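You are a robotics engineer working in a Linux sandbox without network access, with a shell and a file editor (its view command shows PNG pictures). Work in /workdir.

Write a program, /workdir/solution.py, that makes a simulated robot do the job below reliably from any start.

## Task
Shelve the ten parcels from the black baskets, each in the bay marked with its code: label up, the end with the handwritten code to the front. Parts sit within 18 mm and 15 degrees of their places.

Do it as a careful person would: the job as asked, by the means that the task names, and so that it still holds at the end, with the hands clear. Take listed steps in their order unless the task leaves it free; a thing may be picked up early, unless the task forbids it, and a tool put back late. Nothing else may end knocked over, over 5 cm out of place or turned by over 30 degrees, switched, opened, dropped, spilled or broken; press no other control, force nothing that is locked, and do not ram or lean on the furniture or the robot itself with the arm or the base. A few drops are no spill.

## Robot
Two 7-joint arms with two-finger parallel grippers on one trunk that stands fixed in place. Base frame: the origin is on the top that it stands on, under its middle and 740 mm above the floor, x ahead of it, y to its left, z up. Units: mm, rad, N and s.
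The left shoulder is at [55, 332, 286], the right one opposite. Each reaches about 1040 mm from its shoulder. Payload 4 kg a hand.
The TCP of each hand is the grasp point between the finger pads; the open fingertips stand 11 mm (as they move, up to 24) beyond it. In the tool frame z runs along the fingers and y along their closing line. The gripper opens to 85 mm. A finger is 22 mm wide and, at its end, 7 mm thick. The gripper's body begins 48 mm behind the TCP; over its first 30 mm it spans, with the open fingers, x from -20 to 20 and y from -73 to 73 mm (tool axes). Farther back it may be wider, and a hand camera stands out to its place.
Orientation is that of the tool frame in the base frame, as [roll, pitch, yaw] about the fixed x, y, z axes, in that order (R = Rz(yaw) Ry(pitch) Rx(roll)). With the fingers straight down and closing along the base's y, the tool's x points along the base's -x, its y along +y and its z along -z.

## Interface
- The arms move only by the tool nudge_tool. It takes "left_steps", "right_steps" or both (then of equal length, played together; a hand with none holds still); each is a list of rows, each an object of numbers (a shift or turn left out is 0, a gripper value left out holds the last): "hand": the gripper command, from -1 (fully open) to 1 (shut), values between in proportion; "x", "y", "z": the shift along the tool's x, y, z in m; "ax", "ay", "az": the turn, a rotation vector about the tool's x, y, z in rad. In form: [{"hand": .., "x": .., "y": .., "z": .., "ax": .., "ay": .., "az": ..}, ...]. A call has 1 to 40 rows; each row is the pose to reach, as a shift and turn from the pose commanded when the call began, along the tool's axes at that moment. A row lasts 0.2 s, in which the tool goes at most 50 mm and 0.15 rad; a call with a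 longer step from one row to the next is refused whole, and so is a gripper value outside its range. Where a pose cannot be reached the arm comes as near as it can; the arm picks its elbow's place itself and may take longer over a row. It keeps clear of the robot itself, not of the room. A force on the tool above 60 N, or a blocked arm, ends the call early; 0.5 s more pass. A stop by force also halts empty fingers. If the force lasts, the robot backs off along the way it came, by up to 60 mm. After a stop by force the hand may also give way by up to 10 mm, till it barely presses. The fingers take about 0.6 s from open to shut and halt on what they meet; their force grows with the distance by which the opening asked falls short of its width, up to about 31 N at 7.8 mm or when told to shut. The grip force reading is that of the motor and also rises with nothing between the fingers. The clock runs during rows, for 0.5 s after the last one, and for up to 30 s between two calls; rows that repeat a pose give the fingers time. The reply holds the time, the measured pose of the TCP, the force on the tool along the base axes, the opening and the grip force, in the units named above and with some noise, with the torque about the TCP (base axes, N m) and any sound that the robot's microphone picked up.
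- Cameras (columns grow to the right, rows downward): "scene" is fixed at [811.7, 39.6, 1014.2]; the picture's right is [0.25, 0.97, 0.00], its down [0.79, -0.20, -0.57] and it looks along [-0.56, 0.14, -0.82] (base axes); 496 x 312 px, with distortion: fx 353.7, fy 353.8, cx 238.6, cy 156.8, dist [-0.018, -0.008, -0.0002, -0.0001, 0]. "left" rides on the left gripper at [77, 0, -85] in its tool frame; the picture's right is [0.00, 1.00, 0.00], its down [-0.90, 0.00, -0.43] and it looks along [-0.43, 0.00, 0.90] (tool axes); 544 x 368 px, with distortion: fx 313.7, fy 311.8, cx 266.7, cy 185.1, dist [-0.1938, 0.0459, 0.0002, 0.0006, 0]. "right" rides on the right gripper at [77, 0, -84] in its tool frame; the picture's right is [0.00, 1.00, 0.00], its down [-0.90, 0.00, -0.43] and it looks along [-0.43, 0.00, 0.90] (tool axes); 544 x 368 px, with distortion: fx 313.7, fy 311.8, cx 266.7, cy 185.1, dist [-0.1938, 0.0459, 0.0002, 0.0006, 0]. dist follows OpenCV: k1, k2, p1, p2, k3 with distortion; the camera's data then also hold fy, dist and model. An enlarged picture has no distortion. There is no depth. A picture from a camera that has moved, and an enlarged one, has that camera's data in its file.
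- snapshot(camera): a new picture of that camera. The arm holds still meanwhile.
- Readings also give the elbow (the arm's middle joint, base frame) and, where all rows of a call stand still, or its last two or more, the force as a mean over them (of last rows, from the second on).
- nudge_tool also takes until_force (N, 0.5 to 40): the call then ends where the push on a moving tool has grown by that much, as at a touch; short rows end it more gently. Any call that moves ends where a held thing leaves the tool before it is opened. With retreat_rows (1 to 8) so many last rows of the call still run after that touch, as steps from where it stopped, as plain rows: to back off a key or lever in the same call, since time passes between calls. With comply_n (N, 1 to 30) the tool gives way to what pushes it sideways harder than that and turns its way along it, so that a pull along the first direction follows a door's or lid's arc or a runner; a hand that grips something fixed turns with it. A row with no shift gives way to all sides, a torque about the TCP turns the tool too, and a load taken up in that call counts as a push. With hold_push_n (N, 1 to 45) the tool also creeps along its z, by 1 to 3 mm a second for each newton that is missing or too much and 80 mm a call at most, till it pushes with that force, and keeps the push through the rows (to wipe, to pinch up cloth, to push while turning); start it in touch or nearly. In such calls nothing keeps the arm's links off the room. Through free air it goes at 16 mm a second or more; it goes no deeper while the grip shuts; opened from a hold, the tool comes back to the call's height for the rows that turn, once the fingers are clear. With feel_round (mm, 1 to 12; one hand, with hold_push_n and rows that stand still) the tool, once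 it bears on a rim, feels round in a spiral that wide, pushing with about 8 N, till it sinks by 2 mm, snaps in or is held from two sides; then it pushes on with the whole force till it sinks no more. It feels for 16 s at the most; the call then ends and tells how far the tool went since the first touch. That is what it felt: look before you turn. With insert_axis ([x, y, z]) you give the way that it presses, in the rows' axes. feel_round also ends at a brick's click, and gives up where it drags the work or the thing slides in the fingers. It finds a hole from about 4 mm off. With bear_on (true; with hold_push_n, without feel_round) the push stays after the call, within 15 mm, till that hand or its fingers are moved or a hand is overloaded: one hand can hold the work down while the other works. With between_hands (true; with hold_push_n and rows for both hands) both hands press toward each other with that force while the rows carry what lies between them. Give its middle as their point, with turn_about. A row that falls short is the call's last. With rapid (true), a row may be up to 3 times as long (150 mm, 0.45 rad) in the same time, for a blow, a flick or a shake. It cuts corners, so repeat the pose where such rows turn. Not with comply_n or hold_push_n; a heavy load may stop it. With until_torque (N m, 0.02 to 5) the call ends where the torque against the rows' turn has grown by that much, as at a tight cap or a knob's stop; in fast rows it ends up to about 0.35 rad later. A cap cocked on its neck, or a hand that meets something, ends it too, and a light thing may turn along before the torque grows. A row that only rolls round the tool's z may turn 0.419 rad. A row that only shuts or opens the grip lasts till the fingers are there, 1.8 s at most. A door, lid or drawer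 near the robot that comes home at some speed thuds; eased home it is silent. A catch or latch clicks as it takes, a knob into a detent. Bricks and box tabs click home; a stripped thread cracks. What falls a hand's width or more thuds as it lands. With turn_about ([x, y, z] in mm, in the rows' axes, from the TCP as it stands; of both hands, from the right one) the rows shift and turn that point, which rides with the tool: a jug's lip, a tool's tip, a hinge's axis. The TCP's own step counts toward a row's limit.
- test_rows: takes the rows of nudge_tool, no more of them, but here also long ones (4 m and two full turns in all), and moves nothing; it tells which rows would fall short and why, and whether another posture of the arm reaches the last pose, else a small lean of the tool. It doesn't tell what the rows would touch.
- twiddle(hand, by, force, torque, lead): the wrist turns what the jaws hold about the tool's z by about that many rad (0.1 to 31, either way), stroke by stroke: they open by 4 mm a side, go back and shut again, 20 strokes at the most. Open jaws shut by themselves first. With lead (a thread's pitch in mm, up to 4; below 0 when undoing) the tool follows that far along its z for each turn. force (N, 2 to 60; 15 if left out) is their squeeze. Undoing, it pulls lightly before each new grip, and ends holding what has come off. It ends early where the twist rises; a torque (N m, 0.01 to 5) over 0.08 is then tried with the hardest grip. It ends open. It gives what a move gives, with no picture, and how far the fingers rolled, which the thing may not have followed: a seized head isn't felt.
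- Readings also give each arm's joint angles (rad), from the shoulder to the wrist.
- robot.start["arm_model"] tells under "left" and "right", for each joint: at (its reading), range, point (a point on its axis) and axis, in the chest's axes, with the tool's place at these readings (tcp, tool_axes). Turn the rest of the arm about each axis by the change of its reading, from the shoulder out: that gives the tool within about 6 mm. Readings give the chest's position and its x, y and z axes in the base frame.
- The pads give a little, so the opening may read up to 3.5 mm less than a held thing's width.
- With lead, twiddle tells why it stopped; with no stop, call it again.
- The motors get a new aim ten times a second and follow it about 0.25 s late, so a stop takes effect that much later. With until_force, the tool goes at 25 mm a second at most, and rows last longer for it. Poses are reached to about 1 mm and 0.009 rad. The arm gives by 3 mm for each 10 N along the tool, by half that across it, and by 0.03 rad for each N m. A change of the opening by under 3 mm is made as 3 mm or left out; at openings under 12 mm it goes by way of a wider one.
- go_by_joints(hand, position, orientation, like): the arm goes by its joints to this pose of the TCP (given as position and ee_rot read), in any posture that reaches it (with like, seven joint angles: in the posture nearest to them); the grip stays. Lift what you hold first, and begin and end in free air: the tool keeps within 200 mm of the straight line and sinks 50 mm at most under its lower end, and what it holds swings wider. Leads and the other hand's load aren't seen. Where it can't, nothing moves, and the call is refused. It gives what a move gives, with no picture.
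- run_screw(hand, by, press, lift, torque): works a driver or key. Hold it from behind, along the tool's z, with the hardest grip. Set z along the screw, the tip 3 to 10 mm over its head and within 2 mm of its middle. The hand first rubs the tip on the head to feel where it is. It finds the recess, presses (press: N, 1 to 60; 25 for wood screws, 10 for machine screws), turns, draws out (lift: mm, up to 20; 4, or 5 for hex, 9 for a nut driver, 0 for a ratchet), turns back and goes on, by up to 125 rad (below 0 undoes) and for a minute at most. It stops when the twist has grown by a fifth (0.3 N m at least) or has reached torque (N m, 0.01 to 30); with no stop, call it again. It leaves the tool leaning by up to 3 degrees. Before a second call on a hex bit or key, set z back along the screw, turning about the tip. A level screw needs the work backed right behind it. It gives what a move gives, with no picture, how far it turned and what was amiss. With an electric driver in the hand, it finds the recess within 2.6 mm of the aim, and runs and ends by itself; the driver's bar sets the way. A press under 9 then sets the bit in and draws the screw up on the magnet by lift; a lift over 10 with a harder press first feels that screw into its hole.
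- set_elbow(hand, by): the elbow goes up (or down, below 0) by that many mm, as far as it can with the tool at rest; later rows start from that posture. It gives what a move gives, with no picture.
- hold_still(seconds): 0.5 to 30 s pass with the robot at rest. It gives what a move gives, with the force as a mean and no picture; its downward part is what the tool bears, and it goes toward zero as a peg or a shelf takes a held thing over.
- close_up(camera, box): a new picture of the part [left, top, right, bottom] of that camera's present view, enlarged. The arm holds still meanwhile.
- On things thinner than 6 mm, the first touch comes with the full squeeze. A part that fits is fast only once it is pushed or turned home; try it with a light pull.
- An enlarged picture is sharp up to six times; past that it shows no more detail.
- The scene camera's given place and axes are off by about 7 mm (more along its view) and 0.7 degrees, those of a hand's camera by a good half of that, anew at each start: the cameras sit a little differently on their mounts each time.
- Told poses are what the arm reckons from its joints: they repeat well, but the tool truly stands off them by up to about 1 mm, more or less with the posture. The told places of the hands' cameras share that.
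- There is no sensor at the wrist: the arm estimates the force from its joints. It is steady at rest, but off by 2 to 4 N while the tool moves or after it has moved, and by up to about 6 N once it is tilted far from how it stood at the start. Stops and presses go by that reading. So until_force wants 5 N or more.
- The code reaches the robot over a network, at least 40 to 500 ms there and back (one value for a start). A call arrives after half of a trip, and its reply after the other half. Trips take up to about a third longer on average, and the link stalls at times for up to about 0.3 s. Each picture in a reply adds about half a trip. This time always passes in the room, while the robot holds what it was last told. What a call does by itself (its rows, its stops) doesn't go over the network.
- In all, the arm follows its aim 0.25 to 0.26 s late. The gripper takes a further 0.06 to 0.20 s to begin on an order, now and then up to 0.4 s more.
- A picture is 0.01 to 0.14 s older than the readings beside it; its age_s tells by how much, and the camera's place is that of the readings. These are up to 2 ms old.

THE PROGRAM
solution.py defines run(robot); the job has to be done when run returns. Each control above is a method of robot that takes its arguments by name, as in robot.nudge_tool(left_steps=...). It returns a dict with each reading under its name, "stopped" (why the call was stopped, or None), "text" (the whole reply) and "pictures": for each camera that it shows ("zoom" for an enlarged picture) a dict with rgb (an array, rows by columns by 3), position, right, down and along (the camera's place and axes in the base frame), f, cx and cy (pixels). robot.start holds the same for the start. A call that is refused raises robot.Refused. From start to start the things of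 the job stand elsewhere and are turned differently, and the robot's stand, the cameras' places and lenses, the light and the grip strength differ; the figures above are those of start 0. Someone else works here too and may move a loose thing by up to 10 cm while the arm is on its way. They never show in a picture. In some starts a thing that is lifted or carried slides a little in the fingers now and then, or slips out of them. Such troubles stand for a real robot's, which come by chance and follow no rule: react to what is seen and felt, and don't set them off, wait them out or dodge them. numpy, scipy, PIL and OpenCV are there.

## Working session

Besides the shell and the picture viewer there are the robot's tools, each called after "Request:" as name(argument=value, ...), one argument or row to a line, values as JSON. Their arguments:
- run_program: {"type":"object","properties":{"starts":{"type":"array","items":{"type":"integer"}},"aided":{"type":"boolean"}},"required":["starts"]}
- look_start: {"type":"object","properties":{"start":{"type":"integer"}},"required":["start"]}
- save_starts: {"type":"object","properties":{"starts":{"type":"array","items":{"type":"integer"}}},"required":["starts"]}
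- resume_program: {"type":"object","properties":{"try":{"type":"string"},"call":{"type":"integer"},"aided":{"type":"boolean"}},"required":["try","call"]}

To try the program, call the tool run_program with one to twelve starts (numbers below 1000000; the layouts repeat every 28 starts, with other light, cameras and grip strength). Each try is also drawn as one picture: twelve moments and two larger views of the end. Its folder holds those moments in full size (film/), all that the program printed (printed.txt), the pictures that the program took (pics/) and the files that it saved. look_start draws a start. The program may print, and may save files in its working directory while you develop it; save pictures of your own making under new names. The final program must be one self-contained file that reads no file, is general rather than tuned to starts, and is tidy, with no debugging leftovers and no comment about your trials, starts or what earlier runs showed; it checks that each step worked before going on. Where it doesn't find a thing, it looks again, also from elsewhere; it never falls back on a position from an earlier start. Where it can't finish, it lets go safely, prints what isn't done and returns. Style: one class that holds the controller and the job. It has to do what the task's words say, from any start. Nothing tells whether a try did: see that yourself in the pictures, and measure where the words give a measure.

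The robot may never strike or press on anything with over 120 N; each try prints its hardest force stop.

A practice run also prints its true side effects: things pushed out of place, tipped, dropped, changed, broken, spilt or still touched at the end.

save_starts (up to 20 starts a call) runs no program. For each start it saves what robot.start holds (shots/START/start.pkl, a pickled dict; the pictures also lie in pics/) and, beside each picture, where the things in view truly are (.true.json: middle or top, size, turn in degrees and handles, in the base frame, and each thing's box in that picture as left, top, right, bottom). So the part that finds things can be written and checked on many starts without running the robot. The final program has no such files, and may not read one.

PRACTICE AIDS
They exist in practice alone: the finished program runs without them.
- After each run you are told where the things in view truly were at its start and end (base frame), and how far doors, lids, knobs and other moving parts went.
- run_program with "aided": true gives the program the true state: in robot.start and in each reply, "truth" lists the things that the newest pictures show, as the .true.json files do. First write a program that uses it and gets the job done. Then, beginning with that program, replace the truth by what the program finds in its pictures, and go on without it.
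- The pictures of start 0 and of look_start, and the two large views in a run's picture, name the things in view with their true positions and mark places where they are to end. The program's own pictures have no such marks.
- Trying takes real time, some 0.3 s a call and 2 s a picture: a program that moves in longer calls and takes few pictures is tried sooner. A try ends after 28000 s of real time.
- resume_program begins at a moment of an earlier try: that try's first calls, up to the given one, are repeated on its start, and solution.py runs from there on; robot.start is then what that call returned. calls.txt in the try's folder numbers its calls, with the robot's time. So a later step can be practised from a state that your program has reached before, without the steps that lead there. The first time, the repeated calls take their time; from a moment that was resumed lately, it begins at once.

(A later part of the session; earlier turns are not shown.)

```bash
cd /workdir && sed -n 800,1178p dev/core.py
```

```text
        patches = ndimage.label(cv2.dilate(mask, np.ones((31, 31))))[0] * mask
        areas = np.bincount(patches[mask > 0], minlength=1) * step ** 2
        return points[patches == areas.argmax()] if areas.max() > 700 else None

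    def fit_box(self, size, sights, middle, starts):
        """The middle and axes of the box whose outline agrees best with the patches seen: (view, points)."""
        corners = np.array(list(itertools.product((-0.5, 0.5), repeat=3))) * size
        ways = np.array([heading(yaw)[0] for yaw in np.radians(range(0, 360, 10))]).T
        bounds = [(self.camera(view)[0], points[0, 2], (points @ ways).max(axis=0) + 1) for view, points in sights]

        def misses(values, axes):
            points = values[:3] + corners @ (turn(values[3:] / 50) @ axes).T
            over = np.ravel([(cast(eye, points, height) @ ways).max(axis=0) - far for eye, height, far in bounds])
            return np.where(over > 0, 0.4 * over, over)

        fits = [(optimize.least_squares(misses, np.r_[middle, 0, 0, 0], args=(axes,), loss="arctan", f_scale=3,
                                        x_scale=5, max_nfev=60), axes) for axes in starts]
        fit, axes = min(fits, key=lambda pair: pair[0].cost)
        return fit.x[:3], turn(fit.x[3:] / 50) @ axes

    def inspect(self, parcel, near):
        """Look from all sides at a parcel that has tumbled, and take its pose from its outline and its label."""
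        under = [b[5] for b in self.low_blocks() if clearance(np.r_[near[:2], -50][None], b)[0] < 0]
        near, sights = np.r_[near[:2], max(under) + 35], []
        for yaw in self.bearing(near) + np.radians([-135, -45, 45, 135]):
            if self.aim(near + heading(yaw) @ [105, 0, 215], yaw, 0.1):
                view = self.snapshot()
                sights.append((view, self.stray_cardboard(view, near, 130)))
        sights = [sight for sight in sights if sight[1] is not None]
        if len(sights) < 2:
            return
        lying = (np.eye(3), turn([np.pi / 2, 0, 0]), turn([0, np.pi / 2, 0]))
        middle, box = self.fit_box(parcel.size, sights, near,
                                   [heading(yaw) @ axes for yaw in np.radians(range(0, 180, 30)) for axes in lying])
        faces = []
        for roll, flip in itertools.product(range(4), range(2)):
            axes = box @ turn([roll * np.pi / 2, 0, 0]) @ heading(flip * np.pi)
            centre = middle + axes[:, 2] * parcel.size[2 - roll % 2] / 2
            facing = [axes[:, 2] @ (view.place - centre) / np.linalg.norm(view.place - centre) for view, _ in sights]
            score = max([self.fit_label(parcel, view, FREE, (centre, axes)).score
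                         for (view, _), cosine in zip(sights, facing) if cosine > 0.25], default=0)
            faces.append((score if score > 0.7 else -max(facing) - roll % 2 - 1, axes))
        middle, axes = self.fit_box(parcel.size, sights, middle, [max(faces, key=lambda face: face[0])[1]])
        if abs(axes[2]).max() > np.cos(0.08):
            axes = levelled(axes)
        parcel.centre, parcel.axes, parcel.located = middle + axes[:, 2] * parcel.size[2] / 2, axes, True

    def look_for(self, parcel, near):
        """Find a parcel that is not where it was thought to be: first near a point, then all over the work."""
        parcel.located = False
        self.set_gap(FULL_GAP)
        for point in [near] + self.lookouts(near):
            view = self.overview(point)
            self.recognise(view, point)
            if self.sideways(point):
                self.note_basket(view, point)
            for _ in range(2):
                stray = None if parcel.located else self.stray_cardboard(view, np.r_[point[:2], USUAL_TOP], 300)
                if stray is None:
                    break
                offset, point = np.linalg.norm((stray.mean(axis=0) - view.place)[:2]), stray.mean(axis=0)
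                if offset < 50:
                    break
                view = self.overview(point)
                self.recognise(view, point)
            if not parcel.located and stray is not None:
                self.inspect(parcel, point)
            if parcel.located:
                return

    def seat(self, parcel):
        """How the parcel sits in the hand, as its pose in the tool frame; None if its label doesn't show there."""
        view, (position, axes), hits = self.snapshot(), self.pose(), []
        image, pattern = [cv2.GaussianBlur(a, (0, 0), 1.2) for a in (view.paper, parcel.texture)]
        size = np.multiply(pattern.shape, TEXTURE_STEP) + [80, 4]
        for pitch, height in itertools.product(np.radians(range(-48, 49, 8)), range(-26, 23, 4)):
            plane = axes @ FLIP @ turn([0, pitch, 0])
            centre = position + plane[:, 2] * height
            strip = print_on(self.sample(view, image, grid(centre, plane, size, TEXTURE_STEP))[0])
            score = cv2.matchTemplate(cv2.GaussianBlur(strip, (0, 0), 1.2), pattern, cv2.TM_CCOEFF_NORMED)
            peak = np.unravel_index(score.argmax(), score.shape) - (np.array(score.shape) - 1) / 2
            hits.append((score.max(), centre + plane[:, :2] @ peak * TEXTURE_STEP, plane))
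        fit = self.fit_label(parcel, view, IN_GRIP, max(hits, key=lambda hit: hit[0])[1:], (2, 1.2))
        return ((fit.centre - position) @ axes, axes.T @ fit.axes) if fit.score > 0.85 else None

    def goal(self, parcel):
        """The parcel's pose in its bay: in the middle, and a little off the back rim."""
        ahead = 0.25 * (BAY_DEPTH - parcel.size[0]) / 2 - BAY_SETBACK
        offset = parcel.bay.offset * [1, 1, 0] + [ahead, 0, parcel.bay.shelf + parcel.size[2]]
        return self.rack.front + heading(self.rack.yaw) @ offset, heading(self.rack.yaw)

    def in_bay(self, parcel):
        goal, goal_axes = self.goal(parcel)
        return parcel.located and np.linalg.norm(parcel.centre - goal) < 8 \
            and np.linalg.norm(rotvec(goal_axes.T @ parcel.axes)) < 0.14

    def check_rack(self):
        """Look once more at both tiers, and search for whatever is no longer in its bay."""
        doubtful = []
        for back, _, shelf in TIERS:
            tier = self.rack.front + heading(self.rack.yaw) @ [-back - BAY_SETBACK, 0, shelf]
            self.aim(tier + heading(self.rack.yaw) @ [100, 0, 310], self.rack.yaw, 0.1)
            view = self.snapshot()
            for parcel in self.parcels:
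                if parcel.bay.shelf == shelf and self.in_bay(parcel):
                    fit = self.fit_label(parcel, view, FLAT, (parcel.centre, parcel.axes))
                    if fit.score > 0.88:
                        parcel.centre, parcel.axes = fit.centre, fit.axes
                    else:
                        doubtful.append(parcel)
        for parcel in doubtful:
            self.look_for(parcel, parcel.centre)

    # ------------------------------------------------------------------ planning

    def tall_blocks(self):
        """The wall, the robot's mast and the bases of its arms."""
        return [block((ELBOW_LIMIT - 150, 0), 0, 200, 3000, 2000), block((-10, 0), 0, 50, 50, 2000)] \
            + [block(model["point"][0], 0, 100, 100, 350) for model in self.robot.start["arm_model"].values()]

    def fixed_blocks(self):
        """The table, the foot of the mast, the rack with its dividers and rims, and the baskets' walls."""
        table = BASKET_FLOOR if self.rack else TIERS[-1][2] + DIVIDER_HEIGHT
        blocks = [block((0, 0), 0, 3000, 3000, table), block((0, 0), 0, 156, 56, 102)]
        for back, _, shelf in TIERS if self.rack else ():
            yaw, width = self.rack.yaw, BAY_PITCH * BAYS_PER_TIER
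            middle = self.rack.front + heading(yaw) @ [-back - BAY_SETBACK, 0, 0]
            blocks.append(block(middle, yaw, 2 * BAY_SETBACK + 2, width + 12, shelf))
            blocks.append(block(middle - heading(yaw)[:, 0] * BAY_SETBACK, yaw, 4, width, shelf + DIVIDER_HEIGHT))
            for side in np.linspace(-width / 2, width / 2, BAYS_PER_TIER + 1):
                blocks.append(block(middle + heading(yaw)[:, 1] * side, yaw, BAY_DEPTH, 4, shelf + DIVIDER_HEIGHT))
        for basket, side in itertools.product(self.baskets, range(4)):
            yaw = basket.yaw + side * np.pi / 2
            middle = basket.centre + heading(yaw)[:, 0] * (BASKET_SIZE[side % 2] - BASKET_WALL) / 2
            blocks.append(block(middle, yaw, BASKET_WALL, BASKET_SIZE[1 - side % 2], BASKET_RIM))
        return blocks

    def low_blocks(self, but=()):
        """All that the hand can pass over, but for some parcels."""
        return self.fixed_blocks() + [self.parcel_block(p, (p.centre, p.axes)) for p in self.parcels
                                      if p.located and not any(p is other for other in but)]

    def corners(self, parcel, margin=0):
        """Points round the parcel, in its own frame."""
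        shares = itertools.product((-0.5, -0.25, 0, 0.25, 0.5), (-0.5, 0, 0.5), (-0.5, 0.5))
        return np.array(list(shares)) * (parcel.size + 2 * margin) - UP * parcel.size[2] / 2

    def parcel_block(self, parcel, pose):
        centre, axes = pose
        yaw = yaw_of(axes[:, [np.argmin(abs(axes[2]))]])
        points = self.corners(parcel) @ axes.T @ heading(yaw)
        low, high = points.min(axis=0), points.max(axis=0)
        return block(centre + heading(yaw) @ (low + high) / 2, yaw, *(high - low)[:2], centre[2] + high[2])

    def grips(self, parcel, axes, width, places):
        """Grips with these axes at each (TCP, cost), with the fingers opened more or less and off centre or not."""
        return [SimpleNamespace(at=at, axes=axes, width=width, gap=min(width + spare, FULL_GAP), aside=aside,
                                cost=cost + 3 / (spare / 2 - abs(aside)) + abs(aside) / 10, watched=False)
                for at, cost in places
                for spare, aside in ((20, 0), (14, 0), (9, 0), (6, 0), (16, 4.5), (16, -4.5), (10, 2.5), (10, -2.5))]

    def usual_grips(self, parcel):
        """Grips from above on a parcel's sides, with its label in the camera's view."""
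        places = [(np.array([along, 0, tip_reach(parcel.size[1] - 2) - depth]), ((30 - depth) / 8) ** 2 + (along / 10) ** 2)
                  for depth in (30, 26, 22, 18, 14) for along in (0, 7, -7, 14, -14, 22, -22)]
        grips = self.grips(parcel, FLIP, parcel.size[1], places)
        for grip in grips:
            grip.watched = True
        return grips

    def hands(self, grips, pose, parting=False):
        """The hand's outline for each grip on a parcel in this pose, as it comes down or as it lets go."""
        outlines = [hand_outline(g.width + 8) if parting else hand_outline(g.gap) + [0, g.aside, 0] for g in grips]
        return np.array([g.at + outline @ g.axes.T for g, outline in zip(grips, outlines)]) @ pose[1].T + pose[0]

    def waiting(self):
        return [p for p in self.parcels if p.located and p.tries < MOST_TRIES and not self.in_bay(p)]

    def plan(self):
        """The next move straight into a bay, from the order that leaves the fingers the most room; or None."""
        ready = [p for p in self.waiting() if p.axes[2, 2] > 0.9 and p.tries % 4 < 3]
        fixed = self.low_blocks(but=ready) + self.tall_blocks()
        before = [self.parcel_block(p, (p.centre, p.axes)) for p in ready]
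        after = [self.parcel_block(p, self.goal(p)) for p in ready]

        def crowding(points, blocks):
            room = clearance(points, blocks)
            return np.where(room > 0.5, np.maximum(0, 5 - room) ** 2 / 4, BLOCKED)

        tables = []
        for parcel in ready:
            grips, pose, goal = self.usual_grips(parcel), (parcel.centre, parcel.axes), self.goal(parcel)
            taking, leaving = self.hands(grips, pose), self.hands(grips, goal, parting=True)
            top = self.corners(parcel, -8)[1::2] + 12 * UP
            bodies = np.vstack([pose[0] + top @ pose[1].T, goal[0] + (top - UP * (parcel.size[2] - 15)) @ goal[1].T])
            both = np.concatenate([taking, leaving, np.broadcast_to(bodies, (len(grips), *bodies.shape))], axis=1)
            tables.append((grips, [grip.cost for grip in grips] + crowding(both, fixed).max(axis=1),
                           crowding(both, before), crowding(both, after)))

        def step(number, left):
            """The cost and the grip of taking this parcel first of those left, and those left after it."""
            rest, gone = tuple(n for n in left if n != number), [n for n in range(len(ready)) if n not in left]
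            grips, cost, unmoved, moved = tables[number]
            total = cost + unmoved[:, rest].sum(axis=1) + moved[:, gone].sum(axis=1)
            return total.min(), grips[total.argmin()], rest

        @functools.lru_cache(maxsize=None)
        def least(left):
            return min((cost + least(rest) for cost, _, rest in (step(n, left) for n in left)), default=0)

        moves = []
        for number, parcel in enumerate(ready):
            cost, grip, rest = step(number, range(len(ready)))
            if cost < BLOCKED:
                away = np.linalg.norm(parcel.centre - self.pose()[0])
                moves.append((cost + least(rest) + away / 1000, parcel, grip, self.goal(parcel)))
        return min(moves, key=lambda move: move[0])[1:] if moves else None

    def rescue_grips(self, parcel, pose, blocks):
        """The free grips on a parcel however it lies, each with the side that it can turn up; the best first."""
        upward, grips = pose[1][2], []
        for closing, way in itertools.product((1, 2), (1, -1)):
            if abs(upward[closing]) > 0.75:
                continue
            across, vertical = way * np.eye(3)[closing], max((0, 3 - closing), key=lambda n: abs(upward[n]))
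            top = np.sign(upward[vertical]) * np.eye(3)[vertical]
            side = np.cross(across, top)
            high, wide = abs(top) @ parcel.size / 2, abs(side) @ parcel.size / 2
            for lean in (0, 0.4, -0.4, 0.62, -0.62, 0.78, -0.78, 0.95, -0.95):
                turning = abs(lean) > 0.5
                offsets = [np.sign(lean) * (wide - 20)] if turning else np.linspace(-1, 1, 7) * (wide - 4)
                places = [(top * (high - sink) + side * offset - UP * parcel.size[2] / 2,
                           ((14 - sink) / 8) ** 2 + (offset / 15) ** 2 + 2 * abs(abs(lean) - 0.78 * turning))
                          for sink in (14, 8, 1, -6) for offset in offsets]
                along = -np.cos(lean) * top - np.sin(lean) * side
                axes = np.array([np.cross(across, along), across, along]).T
                for grip in self.grips(parcel, axes, parcel.size[closing], places):
                    grip.top = np.sign(lean) * side if turning else top
                    if upward @ along < -0.5 and turns_to_go(grip.top) + turning <= turns_to_go(top):
                        grips.append(grip)
        if not grips:
            return []
        for grip, room in zip(grips, clearance(self.hands(grips, pose), blocks).min(axis=1)):
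            grip.cost += max(0, 8 - room) ** 2 / 4 if room > 0 else BLOCKED
        best = {}
        for grip in sorted(grips, key=lambda grip: grip.cost + 15 * turns_to_go(grip.top)):
            if grip.cost < BLOCKED:
                best.setdefault(grip.axes.tobytes(), grip)
        return list(best.values())

    def reaches(self, pose, grip):
        position, axes = tool_pose(pose, grip)
        return all(self.posture(position + UP * rise, axes) is not None for rise in (0, 150))

    def open_places(self, parcel, grip, blocks):
        """Poses in the baskets in which this grip can set the parcel down, those with the most room first."""
        upright = np.array([np.cross(grip.axes[:, 1], grip.top), grip.axes[:, 1], grip.top])
        places = []
        for basket, along, across, yaw in itertools.product(
                self.baskets, (0, 50, -50, 100, -100), (0, 30, -30), np.radians(range(0, 360, 30))):
            axes = heading(basket.yaw + yaw) @ upright
            middle = basket.centre + heading(basket.yaw) @ [along, across, 0]
            middle[2] = BASKET_FLOOR + abs(grip.top) @ parcel.size / 2
            pose = middle + axes[:, 2] * parcel.size[2] / 2, axes
            hand = clearance(self.hands([grip], pose, parting=True)[0], blocks).min()
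            body = clearance((pose[0] + self.corners(parcel) @ axes.T) * [1, 1, 0] + UP * BASKET_RIM, blocks).min()
            if min(hand, body) > 6:
                away = np.linalg.norm(middle - parcel.centre)
                places.append((away / 50 + np.hypot(along, across) / 30 - min(hand, 20) - body - axes[0, 0], pose))
        return [pose for _, pose in sorted(places, key=lambda place: place[0])]

    def plan_rescue(self):
        """A move that brings a tumbled or hemmed-in parcel into the open, nearer to label up if it can; or None."""
        for parcel in sorted(self.waiting(), key=lambda p: (p.axes[2, 2] > 0.9, -p.centre[2])):
            pose, blocks = (parcel.centre, parcel.axes), self.low_blocks(but=[parcel]) + self.tall_blocks()
            for grip in self.rescue_grips(parcel, pose, blocks):
                if not self.reaches(pose, grip):
                    continue
                for place in self.open_places(parcel, grip, blocks)[:40]:
                    to_go = turns_to_go(grip.top)
                    if self.reaches(place, grip) and (to_go == 0 or any(
                            turns_to_go(then.top) < to_go and self.reaches(place, then)
                            for then in self.rescue_grips(parcel, place, blocks))):
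                        return parcel, grip, place
        return None

    # ------------------------------------------------------------------ handling

    def approach(self, parcel, grip):
        """The tool's pose round the parcel, and that above it with the fingertips clear of all parcels near."""
        position, axes = tool_pose((parcel.centre, parcel.axes), grip)
        position = position + axes[:, 1] * grip.aside
        clear = 42 + max(self.parcel_block(p, (p.centre, p.axes))[5] for p in self.parcels
                         if p.located and np.linalg.norm(p.centre - parcel.centre) < 125)
        rising = UP - axes[2, 1] * axes[:, 1]
        return (position, axes), (position + rising / rising[2] * (clear - position[2]), axes)

    def take(self, parcel, grip):
        """Grip the parcel. True if it is in the hand; otherwise the hand is clear and the parcel looked up anew."""
        planned = parcel.centre, parcel.axes
        if not self.travel(*self.approach(parcel, grip)[1]):
            return False
        self.set_gap(grip.gap)
        if grip.watched and not self.refresh(parcel, self.snapshot()):
            self.look_for(parcel, planned[0])
            return False
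        if np.linalg.norm(self.corners(parcel) @ (parcel.axes - planned[1]).T + parcel.centre - planned[0],
                          axis=1).max() > 6:
            return False
        around, above = self.approach(parcel, grip)
        if self.line(*above) and self.gently(*around):
            for squeeze in (5, 12):
                self.set_gap(grip.width - squeeze)
                if self.holds():
                    return True
            self.set_gap(grip.gap)
        self.line(*above)
        self.look_for(parcel, parcel.centre)
        return False

    def set_down(self, parcel, grip, first_seat, pose):
        """Carry the held parcel to a pose and lower it till it rests there. True if it does."""
        position, axes = tool_pose(pose, grip)
        if not any(self.travel(position + 36 * UP, axes) for _ in range(2) if self.holds()):
            return False
        seat = first_seat and self.seat(parcel)
        if seat:
            # The squeezed label looks a little farther off than it is, in both pictures alike.
            bias = np.clip(first_seat[0] + grip.at @ grip.axes, -4, 4)
            axes = axes @ turn([0, rotvec(first_seat[1] @ seat[1].T)[1], 0])
            position = pose[0] - axes @ ((seat[0] - bias) * [1, 0, 1])
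            self.line(position + 22 * UP, axes)
        if self.holds() and self.gently(position + 6 * UP, axes):
            self.line(position - 5 * UP, axes, 2.0, until_force=6)
        rest = self.pose()[0]
        if self.holds() and rest[2] - position[2] < (8 if seat else 25):
            return True
        self.line(rest + 40 * UP, axes)
        return False

    def move(self, parcel, grip, goal):
        """Take a parcel to a pose, or else back to where it was, and see where it ends up."""
        parcel.tries += 1
        if not self.take(parcel, grip):
            return
        seat = self.seat(parcel) if grip.watched else None
        origin, corners = (parcel.centre, parcel.axes), (self.corners(parcel) - grip.at) @ grip.axes
        parcel.located, self.load = False, np.vstack([corners, corners + [0, 0, SLIDE]])
        rest = next((pose for pose in (goal, origin) if self.holds() and self.set_down(parcel, grip, seat, pose)), None)
        if rest is None and self.holds():
            self.gently(self.pose()[0] * [1, 1, 0], self.pose()[1])
        self.set_gap(self.gap() + 9)
        self.load = NO_LOAD
        position, axes = self.pose()
        self.line(position + 62 * UP, axes)
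        if rest:
            (parcel.centre, parcel.axes), parcel.located = rest, True
        if not (rest and grip.watched and self.refresh(parcel, self.snapshot())):
            self.look_for(parcel, position)

    def run(self):
        for shift in (0, 45):
            if len(self.parcels) < PARCEL_COUNT:
                self.survey(shift)
        for _ in range(3):
            while move := self.plan() or self.plan_rescue():
                self.move(*move)
            if self.parcels:
                self.check_rack()
            if not self.waiting():
                break
        self.park()
        undone = PARCEL_COUNT - sum(map(self.in_bay, self.parcels))
        if undone:
            print(f"Not done: {undone} of the {PARCEL_COUNT} parcels are not in their bays.")


def run(robot):
    ParcelShelver(robot).run()
```

```bash
cd /workdir && python3 tmp/ev.py 015; cat dev/replay.py
```

```text
== 015_start10 min elbow x -83.9 swings 12 ['-> 10 '] ['0.65']
76 refresh P4-2[265.7, 4.2, 56.8]R[0.0, 0.0, -94.0] -> False 
82 look_for P4-2[244.2, -30.8, 56.8]R[0.0, 0.0, -94.4] -> None cpu5
83 take P4-2[244.2, -30.8, 56.8]R[0.0, 0.0, -94.4] -> False cpu5
97   slid 7-1 [-1, 0, 7, 0]
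120   #81 t139 nudge n31 [339.0, -668.1, 165.2] gap 39.1 0.1 STOP in row 5 (right hand): the held thing left the tool
121 set_down P7-5[339.1, -667.8, 52.4]R[0.0, 0.0, 162.9]? -> False 
128 look_for P7-5[338.5, -669.2, 52.7]R[0.0, 0.0, 162.0] -> None cpu4
163   #110 t196 nudge n24 [113.1, -620.9, 153.1] gap 46.8 0.1 STOP in row 5 (right hand): the held thing left the tool
164 set_down P7-3[113.6, -620.2, 49.3]R[0.0, 0.0, -16.3]? -> False 
171 look_for P7-3[114.2, -619.1, 49.6]R[0.0, 0.0, -19.1] -> None cpu6
== 015_start4 min elbow x -87.9 swings 13 ['-> 10 '] ['0.41']
108   #73 t136 nudge n29 [377.7, -43.7, 125.0] gap 40.8 0.0 STOP in row 6 (left hand): the held thing left the tool
109 set_down P7-5[378.5, -51.8, 53.1]R[0.0, 0.0, 179.7]? -> False 
116 look_for P7-5[379.7, -53.8, 53.3]R[0.0, 0.0, 178.1] -> None cpu5
194 refresh P7-3[149.2, -73.3, 49.5]R[0.0, 0.0, 0.8] -> False 
199 look_for P7-3[177.7, -155.2, 49.5]R[0.0, 0.0, 1.3] -> None cpu6
200 take P7-3[177.7, -155.2, 49.5]R[0.0, 0.0, 1.3] -> False cpu6
== 015_start6 min elbow x -47.9 swings 8 ['-> 10 '] ['0.43']
83   slid 7-1 [0, 0, 6, 0]
109   slid 7-5 [0, 0, 7, 0]
129   #90 t181 nudge n25 [130.2, -81.9, 176.7] gap 47.2 0.0 STOP in row 6 (left hand): the held thing left the tool
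130 set_down P7-3[130.1, -82.4, 49.2]R[0.0, 0.0, 0.6]? -> False 
137 look_for P7-3[130.1, -83.4, 49.4]R[0.0, 0.0, -1.3] -> None cpu5
294   #203 t430 nudge n32 [293.5, 548.0, 191.5] gap 40.0 0.2 STOP in row 5 (left hand): the held thing left the tool
295 set_down P4-5[294.6, 547.9, 71.8]R[0.0, 0.0, 162.6]? -> False 
302 look_for P4-5[295.9, 551.7, 71.5]R[0.0, 0.0, 164.3] -> None cpu5
import pickle,numpy as np
class Refused(Exception): pass
class End(Exception): pass
class Replay:
    Refused=Refused
    def __init__(s,run):
        s.start,s.calls=pickle.load(open(f'/workdir/runs/{run}/calls.pkl','rb'));s.i=0
    def __getattr__(s,name):
        def call(**kw):
            if s.i>=len(s.calls) or s.calls[s.i][0]!=name: raise End(f'{s.i} {name}')
            r=s.calls[s.i][2];s.i+=1
            if isinstance(r,tuple): raise Refused(*r)
            return r
        return call
```

Request:
run_program(
  starts=[12,14,15,16,18,19,20,21,23,24,26],
)

```text
start 12: the program ran to its end; ended at 410 s after 232 calls; force stops 0; side effects: none; picture: runs/016_start12/film.png
truly, at the start (base frame, mm): coded parcel middle [374.0, -139.0, 35.0], turned 89.0 degrees; coded parcel middle [382.0, -47.0, 28.0], turned -96.0 degrees; coded parcel middle [262.0, -90.0, 39.0], turned 180.0 degrees; coded parcel middle [147.0, -128.0, 32.0], turned -89.0 degrees; coded parcel middle [151.0, -35.0, 27.0], turned 85.0 degrees; coded parcel middle [314.0, 565.0, 37.0], turned -104.0 degrees; coded parcel middle [342.0, 654.0, 33.0], turned 70.0 degrees; coded parcel middle [215.0, 640.0, 30.0], turned -13.0 degrees; coded parcel middle [93.0, 630.0, 36.0], turned 77.0 degrees; coded parcel middle [118.0, 719.0, 26.0], turned -110.0 degrees; sorting basket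 middle [262.0, -88.0, 17.0], turned 87.0 degrees; sorting basket middle [216.0, 642.0, 17.0], turned 74.0 degrees
truly, at the end (base frame, mm): coded parcel middle [215.0, 250.0, 166.0], turned 89.0 degrees; coded parcel middle [357.0, 407.0, 64.0], turned 91.0 degrees; coded parcel middle [356.0, 172.0, 75.0], turned 90.0 degrees; coded parcel middle [218.0, 94.0, 163.0], turned 89.0 degrees; coded parcel middle [354.0, 251.0, 63.0], turned 91.0 degrees; coded parcel middle [217.0, 407.0, 168.0], turned 90.0 degrees; coded parcel middle [359.0, 94.0, 69.0], turned 88.0 degrees; coded parcel middle [216.0, 173.0, 161.0], turned 93.0 degrees; coded parcel middle [356.0, 328.0, 72.0], turned 90.0 degrees; coded parcel middle [217.0, 329.0, 157.0], turned 89.0 degrees; sorting basket middle [216.0, 642.0, 17.0], turned 74.0 degrees; label feeder middle [194.0, -925.0, 38.0], turned 90.0 degrees
tries 10

start 14: the program ran to its end; ended at 380 s after 219 calls; force stops 0; side effects: none; picture: runs/016_start14/film.png
truly, at the start (base frame, mm): coded parcel middle [366.0, -814.0, 35.0], turned 77.0 degrees; coded parcel middle [394.0, -725.0, 28.0], turned -108.0 degrees; coded parcel middle [268.0, -743.0, 39.0], turned 168.0 degrees; coded parcel middle [147.0, -757.0, 32.0], turned -101.0 degrees; coded parcel middle [170.0, -667.0, 27.0], turned 73.0 degrees; coded parcel middle [380.0, 24.0, 37.0], turned -77.0 degrees; coded parcel middle [364.0, 115.0, 33.0], turned 97.0 degrees; coded parcel middle [258.0, 45.0, 30.0], turned 14.0 degrees; coded parcel middle [155.0, -21.0, 36.0], turned 104.0 degrees; coded parcel middle [135.0, 70.0, 26.0], turned -83.0 degrees; sorting basket middle [268.0, -741.0, 17.0], turned 75.0 degrees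; sorting basket middle [257.0, 47.0, 17.0], turned 101.0 degrees
truly, at the end (base frame, mm): coded parcel middle [215.0, -349.0, 166.0], turned 89.0 degrees; coded parcel middle [359.0, -194.0, 64.0], turned 91.0 degrees; coded parcel middle [356.0, -428.0, 75.0], turned 89.0 degrees; coded parcel middle [219.0, -506.0, 163.0], turned 88.0 degrees; coded parcel middle [356.0, -350.0, 63.0], turned 92.0 degrees; coded parcel middle [217.0, -194.0, 168.0], turned 90.0 degrees; coded parcel middle [359.0, -506.0, 69.0], turned 88.0 degrees; coded parcel middle [216.0, -427.0, 161.0], turned 92.0 degrees; coded parcel middle [358.0, -272.0, 72.0], turned 90.0 degrees; coded parcel middle [218.0, -271.0, 157.0], turned 89.0 degrees; sorting basket middle [268.0, -741.0, 17.0], turned 75.0 degrees
tries 10

start 15: the program ran to its end; ended at 454 s after 229 calls; force stops 0; side effects: none; picture: runs/016_start15/film.png
truly, at the start (base frame, mm): coded parcel middle [323.0, -741.0, 35.0], turned 93.0 degrees; coded parcel middle [327.0, -636.0, 28.0], turned -94.0 degrees; coded parcel middle [208.0, -700.0, 39.0], turned -176.0 degrees; coded parcel middle [96.0, -748.0, 32.0], turned -85.0 degrees; coded parcel middle [94.0, -655.0, 27.0], turned 89.0 degrees; coded parcel middle [379.0, -40.0, 37.0], turned -87.0 degrees; coded parcel middle [354.0, 63.0, 33.0], turned -72.0 degrees; coded parcel middle [262.0, 2.0, 30.0], turned 4.0 degrees; coded parcel middle [149.0, -45.0, 36.0], turned 94.0 degrees; coded parcel middle [146.0, 48.0, 26.0], turned -93.0 degrees; sorting basket middle [208.0, -698.0, 17.0], turned 91.0 degrees; sorting basket middle [262.0, 4.0, 17.0], turned 91.0 degrees
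truly, at the end (base frame, mm): coded parcel middle [214.0, -351.0, 166.0], turned 90.0 degrees; coded parcel middle [357.0, -193.0, 64.0], turned 91.0 degrees; coded parcel middle [359.0, -428.0, 75.0], turned 90.0 degrees; coded parcel middle [219.0, -507.0, 163.0], turned 89.0 degrees; coded parcel middle [357.0, -350.0, 63.0], turned 92.0 degrees; coded parcel middle [218.0, -193.0, 168.0], turned 90.0 degrees; coded parcel middle [360.0, -506.0, 69.0], turned 90.0 degrees; coded parcel middle [217.0, -428.0, 161.0], turned 92.0 degrees; coded parcel middle [358.0, -271.0, 72.0], turned 90.0 degrees; coded parcel middle [217.0, -272.0, 157.0], turned 90.0 degrees; sorting basket middle [208.0, -698.0, 17.0], turned 91.0 degrees
tries 10

start 16: the program ran to its end; ended at 1809 s after 655 calls; force stops 0; side effects: sort basket tipped; sort basket on the floor; coded on the floor; coded broken; picture: runs/016_start16/film.png
truly, at the start (base frame, mm): coded parcel middle [381.0, -141.0, 35.0], turned 91.0 degrees; coded parcel middle [385.0, -48.0, 28.0], turned -94.0 degrees; coded parcel middle [267.0, -96.0, 39.0], turned -178.0 degrees; coded parcel middle [137.0, -134.0, 32.0], turned 169.0 degrees; coded parcel middle [154.0, -46.0, 27.0], turned 87.0 degrees; coded parcel middle [301.0, 544.0, 37.0], turned -104.0 degrees; coded parcel middle [329.0, 633.0, 33.0], turned 70.0 degrees; coded parcel middle [202.0, 620.0, 30.0], turned -13.0 degrees; coded parcel middle [81.0, 609.0, 36.0], turned 77.0 degrees; coded parcel middle [105.0, 699.0, 26.0], turned -110.0 degrees; sorting basket middle [267.0, -94.0, 17.0], turned 89.0 degrees; sorting basket middle [203.0, 622.0, 17.0], turned 74.0 degrees
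truly, at the end (base frame, mm): coded parcel middle [363.0, 406.0, 64.0], turned 90.0 degrees; coded parcel middle [867.0, 261.0, -713.0], turned 162.0 degrees; coded parcel middle [848.0, 57.0, -716.0], turned 67.0 degrees; coded parcel middle [218.0, 406.0, 168.0], turned 90.0 degrees; coded parcel middle [359.0, 94.0, 69.0], turned 88.0 degrees; coded parcel middle [217.0, 171.0, 161.0], turned 91.0 degrees; coded parcel middle [358.0, 328.0, 72.0], turned 89.0 degrees; coded parcel middle [219.0, 328.0, 157.0], turned 90.0 degrees; sorting basket middle [203.0, 622.0, 17.0], turned 74.0 degrees; label feeder middle [194.0, -925.0, 38.0], turned 90.0 degrees
Not done: 5 of the 10 parcels are not in their bays.
tries 20

start 18: the program ran to its end; ended at 545 s after 266 calls; force stops 0; side effects: none; picture: runs/016_start18/film.png
truly, at the start (base frame, mm): coded parcel middle [342.0, -665.0, 35.0], turned 102.0 degrees; coded parcel middle [329.0, -573.0, 28.0], turned -83.0 degrees; coded parcel middle [222.0, -642.0, 39.0], turned -167.0 degrees; coded parcel middle [119.0, -706.0, 32.0], turned -76.0 degrees; coded parcel middle [114.0, -610.0, 27.0], turned 102.0 degrees; coded parcel middle [424.0, 100.0, 37.0], turned -87.0 degrees; coded parcel middle [424.0, 193.0, 33.0], turned 87.0 degrees; coded parcel middle [307.0, 143.0, 30.0], turned 4.0 degrees; coded parcel middle [194.0, 97.0, 36.0], turned 94.0 degrees; coded parcel middle [191.0, 190.0, 26.0], turned -93.0 degrees; sorting basket middle [222.0, -640.0, 17.0], turned 100.0 degrees; sorting basket middle [307.0, 145.0, 17.0], turned 91.0 degrees
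truly, at the end (base frame, mm): coded parcel middle [215.0, -250.0, 166.0], turned 90.0 degrees; coded parcel middle [359.0, -93.0, 64.0], turned 91.0 degrees; coded parcel middle [359.0, -328.0, 75.0], turned 89.0 degrees; coded parcel middle [219.0, -406.0, 163.0], turned 89.0 degrees; coded parcel middle [356.0, -249.0, 63.0], turned 91.0 degrees; coded parcel middle [218.0, -94.0, 168.0], turned 90.0 degrees; coded parcel middle [359.0, -406.0, 69.0], turned 90.0 degrees; coded parcel middle [217.0, -327.0, 161.0], turned 90.0 degrees; coded parcel middle [358.0, -171.0, 72.0], turned 90.0 degrees; coded parcel middle [219.0, -171.0, 157.0], turned 89.0 degrees; sorting basket middle [222.0, -640.0, 17.0], turned 100.0 degrees
tries 13

start 19: the program ran to its end; ended at 417 s after 232 calls; force stops 0; side effects: none; picture: runs/016_start19/film.png
truly, at the start (base frame, mm): coded parcel middle [390.0, -707.0, 35.0], turned 93.0 degrees; coded parcel middle [392.0, -614.0, 28.0], turned -92.0 degrees; coded parcel middle [276.0, -666.0, 39.0], turned -176.0 degrees; coded parcel middle [190.0, -718.0, 32.0], turned 166.0 degrees; coded parcel middle [161.0, -620.0, 27.0], turned 89.0 degrees; coded parcel middle [382.0, 15.0, 37.0], turned -88.0 degrees; coded parcel middle [384.0, 108.0, 33.0], turned 86.0 degrees; coded parcel middle [266.0, 60.0, 30.0], turned 3.0 degrees; coded parcel middle [152.0, 16.0, 36.0], turned 93.0 degrees; coded parcel middle [151.0, 109.0, 26.0], turned -94.0 degrees; sorting basket middle [275.0, -664.0, 17.0], turned 91.0 degrees; sorting basket middle [266.0, 62.0, 17.0], turned 90.0 degrees
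truly, at the end (base frame, mm): coded parcel middle [215.0, -300.0, 166.0], turned 89.0 degrees; coded parcel middle [358.0, -144.0, 64.0], turned 90.0 degrees; coded parcel middle [356.0, -378.0, 75.0], turned 90.0 degrees; coded parcel middle [218.0, -456.0, 163.0], turned 89.0 degrees; coded parcel middle [356.0, -300.0, 63.0], turned 91.0 degrees; coded parcel middle [218.0, -144.0, 168.0], turned 90.0 degrees; coded parcel middle [359.0, -456.0, 69.0], turned 88.0 degrees; coded parcel middle [216.0, -377.0, 161.0], turned 91.0 degrees; coded parcel middle [357.0, -221.0, 72.0], turned 89.0 degrees; coded parcel middle [217.0, -222.0, 157.0], turned 89.0 degrees; sorting basket middle [275.0, -664.0, 17.0], turned 91.0 degrees
tries 11

start 20: the program ran to its end; ended at 491 s after 248 calls; force stops 0; side effects: none; picture: runs/016_start20/film.png
truly, at the start (base frame, mm): coded parcel middle [314.0, -637.0, 35.0], turned 95.0 degrees; coded parcel middle [311.0, -544.0, 28.0], turned -90.0 degrees; coded parcel middle [197.0, -601.0, 39.0], turned -174.0 degrees; coded parcel middle [87.0, -652.0, 32.0], turned -83.0 degrees; coded parcel middle [81.0, -559.0, 27.0], turned 91.0 degrees; coded parcel middle [385.0, 59.0, 37.0], turned -91.0 degrees; coded parcel middle [391.0, 151.0, 33.0], turned 83.0 degrees; coded parcel middle [271.0, 109.0, 30.0], turned 0.0 degrees; coded parcel middle [155.0, 71.0, 36.0], turned 90.0 degrees; coded parcel middle [158.0, 164.0, 26.0], turned -97.0 degrees; sorting basket middle [197.0, -599.0, 17.0], turned 93.0 degrees; sorting basket middle [271.0, 111.0, 17.0], turned 87.0 degrees
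truly, at the end (base frame, mm): coded parcel middle [216.0, -250.0, 166.0], turned 89.0 degrees; coded parcel middle [359.0, -94.0, 64.0], turned 91.0 degrees; coded parcel middle [357.0, -328.0, 75.0], turned 90.0 degrees; coded parcel middle [218.0, -407.0, 163.0], turned 88.0 degrees; coded parcel middle [357.0, -250.0, 63.0], turned 91.0 degrees; coded parcel middle [218.0, -93.0, 168.0], turned 89.0 degrees; coded parcel middle [359.0, -406.0, 69.0], turned 90.0 degrees; coded parcel middle [217.0, -328.0, 161.0], turned 90.0 degrees; coded parcel middle [358.0, -171.0, 72.0], turned 90.0 degrees; coded parcel middle [217.0, -171.0, 157.0], turned 89.0 degrees; sorting basket middle [197.0, -599.0, 17.0], turned 93.0 degrees
tries 12

start 21: the program ran to its end; ended at 373 s after 218 calls; force stops 0; side effects: none; picture: runs/016_start21/film.png
truly, at the start (base frame, mm): coded parcel middle [341.0, -777.0, 35.0], turned 90.0 degrees; coded parcel middle [347.0, -684.0, 28.0], turned -95.0 degrees; coded parcel middle [228.0, -730.0, 39.0], turned -179.0 degrees; coded parcel middle [114.0, -771.0, 32.0], turned -88.0 degrees; coded parcel middle [116.0, -678.0, 27.0], turned 86.0 degrees; coded parcel middle [371.0, -6.0, 37.0], turned -86.0 degrees; coded parcel middle [371.0, 87.0, 33.0], turned 88.0 degrees; coded parcel middle [254.0, 35.0, 30.0], turned 5.0 degrees; coded parcel middle [142.0, -13.0, 36.0], turned 95.0 degrees; coded parcel middle [138.0, 80.0, 26.0], turned -92.0 degrees; sorting basket middle [228.0, -728.0, 17.0], turned 88.0 degrees
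truly, at the end (base frame, mm): coded parcel middle [216.0, -350.0, 166.0], turned 89.0 degrees; coded parcel middle [357.0, -194.0, 64.0], turned 91.0 degrees; coded parcel middle [356.0, -429.0, 75.0], turned 90.0 degrees; coded parcel middle [219.0, -507.0, 163.0], turned 88.0 degrees; coded parcel middle [356.0, -351.0, 63.0], turned 91.0 degrees; coded parcel middle [217.0, -195.0, 168.0], turned 90.0 degrees; coded parcel middle [359.0, -506.0, 69.0], turned 88.0 degrees; coded parcel middle [216.0, -428.0, 161.0], turned 91.0 degrees; coded parcel middle [359.0, -272.0, 72.0], turned 90.0 degrees; coded parcel middle [218.0, -273.0, 157.0], turned 88.0 degrees; sorting basket middle [228.0, -728.0, 17.0], turned 88.0 degrees
tries 10

start 23: the program ran to its end; ended at 427 s after 222 calls; force stops 0; side effects: none; picture: runs/016_start23/film.png
truly, at the start (base frame, mm): coded parcel middle [340.0, -769.0, 35.0], turned 92.0 degrees; coded parcel middle [342.0, -676.0, 28.0], turned -93.0 degrees; coded parcel middle [225.0, -727.0, 39.0], turned -177.0 degrees; coded parcel middle [113.0, -773.0, 32.0], turned -86.0 degrees; coded parcel middle [111.0, -680.0, 27.0], turned 88.0 degrees; coded parcel middle [429.0, -52.0, 37.0], turned -85.0 degrees; coded parcel middle [426.0, 41.0, 33.0], turned 89.0 degrees; coded parcel middle [294.0, -5.0, 30.0], turned 1.0 degrees; coded parcel middle [199.0, -62.0, 36.0], turned 96.0 degrees; coded parcel middle [194.0, 31.0, 26.0], turned -91.0 degrees; sorting basket middle [311.0, -10.0, 17.0], turned 93.0 degrees; sorting basket middle [225.0, -725.0, 17.0], turned 90.0 degrees
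truly, at the end (base frame, mm): coded parcel middle [215.0, -351.0, 166.0], turned 88.0 degrees; coded parcel middle [357.0, -194.0, 64.0], turned 91.0 degrees; coded parcel middle [356.0, -428.0, 75.0], turned 90.0 degrees; coded parcel middle [218.0, -507.0, 163.0], turned 89.0 degrees; coded parcel middle [354.0, -350.0, 63.0], turned 92.0 degrees; coded parcel middle [217.0, -195.0, 168.0], turned 89.0 degrees; coded parcel middle [359.0, -506.0, 69.0], turned 90.0 degrees; coded parcel middle [216.0, -429.0, 161.0], turned 91.0 degrees; coded parcel middle [356.0, -272.0, 72.0], turned 90.0 degrees; coded parcel middle [218.0, -273.0, 157.0], turned 88.0 degrees; sorting basket middle [225.0, -725.0, 17.0], turned 90.0 degrees
tries 10

start 24: the program ran to its end; ended at 169 s after 78 calls; force stops 0; side effects: none; picture: runs/016_start24/film.png
truly, at the start (base frame, mm): coded parcel middle [407.0, -151.0, 35.0], turned 99.0 degrees; coded parcel middle [399.0, -59.0, 28.0], turned -86.0 degrees; coded parcel middle [289.0, -123.0, 39.0], turned -170.0 degrees; coded parcel middle [182.0, -182.0, 32.0], turned -79.0 degrees; coded parcel middle [170.0, -90.0, 27.0], turned 95.0 degrees; coded parcel middle [286.0, 586.0, 37.0], turned -83.0 degrees; coded parcel middle [279.0, 679.0, 33.0], turned 91.0 degrees; coded parcel middle [166.0, 621.0, 30.0], turned 8.0 degrees; coded parcel middle [57.0, 566.0, 36.0], turned 98.0 degrees; coded parcel middle [47.0, 659.0, 26.0], turned -89.0 degrees; sorting basket middle [289.0, -121.0, 17.0], turned 97.0 degrees
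truly, at the end (base frame, mm): coded parcel middle [407.0, -151.0, 35.0], turned 99.0 degrees; coded parcel middle [399.0, -59.0, 28.0], turned -86.0 degrees; coded parcel middle [289.0, -123.0, 39.0], turned -170.0 degrees; coded parcel middle [182.0, -182.0, 32.0], turned -79.0 degrees; coded parcel middle [170.0, -90.0, 27.0], turned 95.0 degrees; coded parcel middle [286.0, 586.0, 37.0], turned -83.0 degrees; coded parcel middle [279.0, 679.0, 33.0], turned 91.0 degrees; coded parcel middle [166.0, 621.0, 30.0], turned 8.0 degrees; coded parcel middle [57.0, 566.0, 36.0], turned 98.0 degrees; coded parcel middle [47.0, 659.0, 26.0], turned -89.0 degrees; sorting basket middle [166.0, 623.0, 17.0], turned 95.0 degrees; label feeder middle [194.0, -925.0, 38.0], turned 90.0 degrees
Not done: 10 of the 10 parcels are not in their bays.
tries 0

start 26: the program ran to its end; ended at 138 s after 77 calls; force stops 0; side effects: none; picture: runs/016_start26/film.png
truly, at the start (base frame, mm): coded parcel middle [403.0, -115.0, 35.0], turned 92.0 degrees; coded parcel middle [398.0, -41.0, 28.0], turned -89.0 degrees; coded parcel middle [285.0, -99.0, 39.0], turned -173.0 degrees; coded parcel middle [176.0, -152.0, 32.0], turned -82.0 degrees; coded parcel middle [168.0, -59.0, 27.0], turned 92.0 degrees; coded parcel middle [346.0, 627.0, 37.0], turned -72.0 degrees; coded parcel middle [322.0, 717.0, 33.0], turned 102.0 degrees; coded parcel middle [235.0, 647.0, 30.0], turned -163.0 degrees; coded parcel middle [124.0, 566.0, 36.0], turned 109.0 degrees; coded parcel middle [98.0, 655.0, 26.0], turned -78.0 degrees; sorting basket middle [221.0, 641.0, 17.0], turned 106.0 degrees; sorting basket middle [285.0, -97.0, 17.0], turned 94.0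 degrees
truly, at the end (base frame, mm): coded parcel middle [403.0, -115.0, 35.0], turned 92.0 degrees; coded parcel middle [398.0, -41.0, 28.0], turned -89.0 degrees; coded parcel middle [285.0, -99.0, 39.0], turned -173.0 degrees; coded parcel middle [176.0, -152.0, 32.0], turned -82.0 degrees; coded parcel middle [168.0, -59.0, 27.0], turned 92.0 degrees; coded parcel middle [346.0, 627.0, 37.0], turned -72.0 degrees; coded parcel middle [322.0, 717.0, 33.0], turned 102.0 degrees; coded parcel middle [235.0, 647.0, 30.0], turned -163.0 degrees; coded parcel middle [124.0, 566.0, 36.0], turned 109.0 degrees; coded parcel middle [98.0, 655.0, 26.0], turned -78.0 degrees; sorting basket middle [221.0, 641.0, 17.0], turned 106.0 degrees; label feeder middle [194.0, -925.0, 38.0], turned 90.0 degrees
Not done: 10 of the 10 parcels are not in their bays.
tries 0
```

```bash
cd /workdir && python3 tmp/ev.py 016 170 | cut -c1-200 | head -120
```

```text
== 016_start12 min elbow x -53.0 swings 10 ['-> 10 '] ['0.44', '0.54']
110   REFUSED go_by_joints it found no way there; nothing moved
== 016_start14 min elbow x -64.8 swings 11 ['-> 10 '] ['0.43']
== 016_start15 min elbow x -87.2 swings 12 ['-> 10 '] ['0.51']
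39   REFUSED go_by_joints it found no way there; nothing moved
143   slid 7-1 [1, 0, 4, -1]
217   slid 4-4 [0, 0, 7, 0]
241   slid 4-5 [0, 0, 3, -1]
288   slid 4-3 [0, 0, 12, 0]
== 016_start16 min elbow x -103.2 swings 40 ['-> 10 '] ['0.32', '0.30', '0.28', '0.15', '0.19', '0.12', '0.31', '0.25', '0.33']
188   #139 t264 nudge n29 [382.2, -1.0, 125.4] gap 40.0 0.0 STOP in row 8 (left hand): the held thing left the tool
189 set_down P7-5[385.1, -48.1, 52.6]R[0.0, 0.0, 174.2]? -> False 
196 look_for P7-5[382.3, -21.1, 53.0]R[0.0, 0.0, 177.0] -> None cpu5
208   #152 t304 nudge n29 [360.8, 352.5, 124.7] gap 42.4 7.8  heard: crack, crack, thud, thud
211 seat P7-5[381.9, -21.3, 52.6]R[0.0, 0.0, 177.5]? -> None 
218 refresh P7-5[357.5, 406.2, 89.0]R[0.0, 0.0, 0.1] -> False 
242 inspect P7-5[360.1, 408.7, 84.8]R[-1.7, -90.0, 0.0] -> None 
243 look_for P7-5[360.1, 408.7, 84.8]R[-1.7, -90.0, 0.0] -> None cpu6
274 refresh P4-1[137.1, -134.6, 59.9]R[0.0, 0.0, 81.4] -> False 
310 inspect P4-1[137.1, -134.6, 59.9]R[0.0, 0.0, 81.4]? -> None 
342 inspect P4-1[137.1, -134.6, 59.9]R[0.0, 0.0, 81.4]? -> None 
376 inspect P4-1[137.1, -134.6, 59.9]R[0.0, 0.0, 81.4]? -> None 
385 look_for P4-1[137.1, -134.6, 59.9]R[0.0, 0.0, 81.4]? -> None cpu88
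386 take P4-1[137.1, -134.6, 59.9]R[0.0, 0.0, 81.4]? -> False cpu88
398   #269 t658 nudge n32 [104.8, 699.1, 198.4] gap 40.4 0.1 STOP in row 6 (left hand): the held thing left the tool
399 set_down P4-4[104.9, 699.4, 48.6]R[0.0, 0.0, 162.3]? -> False 
406 look_for P4-4[100.6, 695.7, 48.4]R[0.0, 0.0, 165.1] -> None cpu5
413 refresh P7-3[154.8, -45.8, 49.4]R[0.0, 0.0, -4.8] -> False 
447 inspect P7-3[154.8, -45.8, 49.4]R[0.0, 0.0, -4.8]? -> None 
482 inspect P7-3[154.8, -45.8, 49.4]R[0.0, 0.0, -4.8]? -> None 
516 inspect P7-3[154.8, -45.8, 49.4]R[0.0, 0.0, -4.8]? -> None 
525 look_for P7-3[154.8, -45.8, 49.4]R[0.0, 0.0, -4.8]? -> None cpu85
526 take P7-3[154.8, -45.8, 49.4]R[0.0, 0.0, -4.8]? -> False cpu85
556 refresh P7-2[267.8, -95.6, 74.7]R[0.0, 0.0, 93.3] -> False 
588 inspect P7-2[267.8, -95.6, 74.7]R[0.0, 0.0, 93.3]? -> None 
627 inspect P7-2[267.8, -95.6, 74.7]R[0.0, 0.0, 93.3]? -> None 
652 inspect P7-2[267.8, -95.6, 74.7]R[0.0, 0.0, 93.3]? -> None 
667 look_for P7-2[267.8, -95.6, 74.7]R[0.0, 0.0, 93.3]? -> None cpu80
668 take P7-2[267.8, -95.6, 74.7]R[0.0, 0.0, 93.3]? -> False cpu80
683   slid 4-4 [0, 0, 6, 0]
723 refresh P4-3[380.5, -140.5, 66.8]R[0.0, 0.0, 2.9] -> False 
746 inspect P4-3[380.5, -140.5, 66.8]R[0.0, 0.0, 2.9]? -> None 
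774 inspect P4-3[380.5, -140.5, 66.8]R[0.0, 0.0, 2.9]? -> None 
813 inspect P4-3[380.5, -140.5, 66.8]R[0.0, 0.0, 2.9]? -> None 
838 inspect P4-3[380.5, -140.5, 66.8]R[0.0, 0.0, 2.9]? -> None 
853 look_for P4-3[380.5, -140.5, 66.8]R[0.0, 0.0, 2.9]? -> None cpu93
854 take P4-3[380.5, -140.5, 66.8]R[0.0, 0.0, 2.9]? -> False cpu93
856 plan_rescue -> (P7-5[360.1, 408.7, 84.8]R[-1.7, -90.0, 0.0] {at=[32.9, 0.0, -24.5] axes=R[90.0, 0.0, -90.0] width=49.04 gap=69.04 aside=0 cost=0.30 watched=False top=[1.0
898 inspect P7-5[208.1, 647.3, 49.6]R[-104.9, -90.0, 0.0] -> None 
899 look_for P7-5[208.1, 647.3, 49.6]R[-104.9, -90.0, 0.0] -> None cpu6
901 plan_rescue -> (P7-5[208.1, 647.3, 49.6]R[-104.9, -90.0, 0.0] {at=[32.9, 0.0, -20.0] axes=R[180.0, -45.3, 180.0] width=45.10 gap=65.10 aside=0 cost=0.39 watched=False top
921 look_for P7-5[204.2, 622.0, 53.0]R[0.0, 0.0, 10.9] -> None cpu5
927 take P7-5[201.0, 621.9, 46.5]R[1.1, 4.9, 11.4] -> False 
962 take P7-5[360.0, 406.1, 82.1]R[1.8, 4.7, -2.5] -> False 
971 plan_rescue -> (P7-5[361.9, 410.1, 82.1]R[2.0, 4.7, -0.9] {at=[-14.3, 0.0, 6.0] axes=R[180.0, 0.0, 0.0] width=45.10 gap=65.10 aside=0 cost=8.83 watched=False top=[0.0, 0.
988 look_for P7-5[206.4, 623.0, 53.0]R[0.0, 0.0, 10.9] -> None cpu5
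994 take P7-5[203.0, 622.8, 46.8]R[1.0, 4.7, 11.7] -> False 
== 016_start18 min elbow x -73.9 swings 15 ['-> 10 '] ['0.37']
110   #75 t137 nudge n31 [328.5, -571.8, 149.5] gap 40.0 0.1 STOP in row 4 (right hand): the held thing left the tool
111 set_down P7-5[329.1, -572.6, 53.0]R[0.0, 0.0, -174.7]? -> False 
118 look_for P7-5[330.1, -574.5, 52.9]R[0.0, 0.0, -176.4] -> None cpu5
155   slid 7-1 [0, 0, 4, 0]
275   #188 t370 nudge n31 [222.0, -641.7, 183.2] gap 47.3 0.1 STOP in row 5 (right hand): the held thing left the tool
276 set_down P7-2[222.5, -642.4, 74.5]R[0.0, 0.0, 104.0]? -> False 
284 look_for P7-2[224.0, -642.9, 74.9]R[0.0, 0.0, 104.7] -> None cpu6
297   #203 t407 nudge n31 [224.0, -642.3, 199.1] gap 48.7 0.0 STOP in row 5 (right hand): the held thing left the tool
298 set_down P7-2[223.4, -642.8, 74.7]R[0.0, 0.0, 104.5]? -> False 
307 look_for P7-2[223.0, -639.6, 74.9]R[0.0, 0.0, 109.8] -> None cpu5
348   slid 4-3 [0, 0, 5, 0]
== 016_start19 min elbow x -85.8 swings 10 ['-> 10 '] ['0.58']
78   #54 t85 nudge n24 [260.2, 21.3, 226.5] gap 43.5 0.1 STOP in row 9 (right hand): the held thing left the tool heard: thud
79 set_down P4-2[265.8, 60.9, 55.5]R[0.0, 0.0, -89.0]? -> False 
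87 look_for P4-2[264.1, 59.6, 55.8]R[0.0, 0.0, -91.2] -> None cpu6
152   slid 7-5 [-1, 0, 9, -1]
== 016_start20 min elbow x -137.1 swings 14 ['-> 10 '] ['0.56']
86 refresh P4-2[269.9, 108.8, 55.0]R[0.0, 0.0, -91.9] -> False 
93 look_for P4-2[260.9, 79.9, 55.0]R[0.0, 0.0, -92.2] -> None cpu6
94 take P4-2[260.9, 79.9, 55.0]R[0.0, 0.0, -92.2] -> False cpu6
157   slid 7-1 [0, 0, 5, 0]
178   REFUSED go_by_joints it found no way there; nothing moved
230   #155 t307 nudge n32 [157.0, 163.5, 212.6] gap 41.2 0.0 STOP in row 7 (right hand): the held thing left the tool heard: thud
231 set_down P4-4[157.3, 163.8, 47.0]R[0.0, 0.0, 175.7]? -> False 
238 look_for P4-4[156.6, 143.7, 47.2]R[0.0, 0.0, 177.0] -> None cpu5
302   slid 7-2 [0, 0, 10, 0]
== 016_start21 min elbow x -55.0 swings 8 ['-> 10 '] ['0.52']
== 016_start23 min elbow x -88.0 swings 9 ['-> 10 '] ['0.45']
182   slid 7-1 [1, 0, 8, -1]
== 016_start24 min elbow x 70.9 swings 2 [] ['0.45', '0.44', '0.28', '0.16', '0.18', '0.11', '0.44', '0.33', '0.44', '0.16', '0.19', '0.11']
== 016_start26 min elbow x 72.0 swings 3 [] ['0.57', '0.55', '0.58', '0.17', '0.19', '0.10', '0.55', '0.32', '0.59', '0.17', '0.20', '0.09']
```

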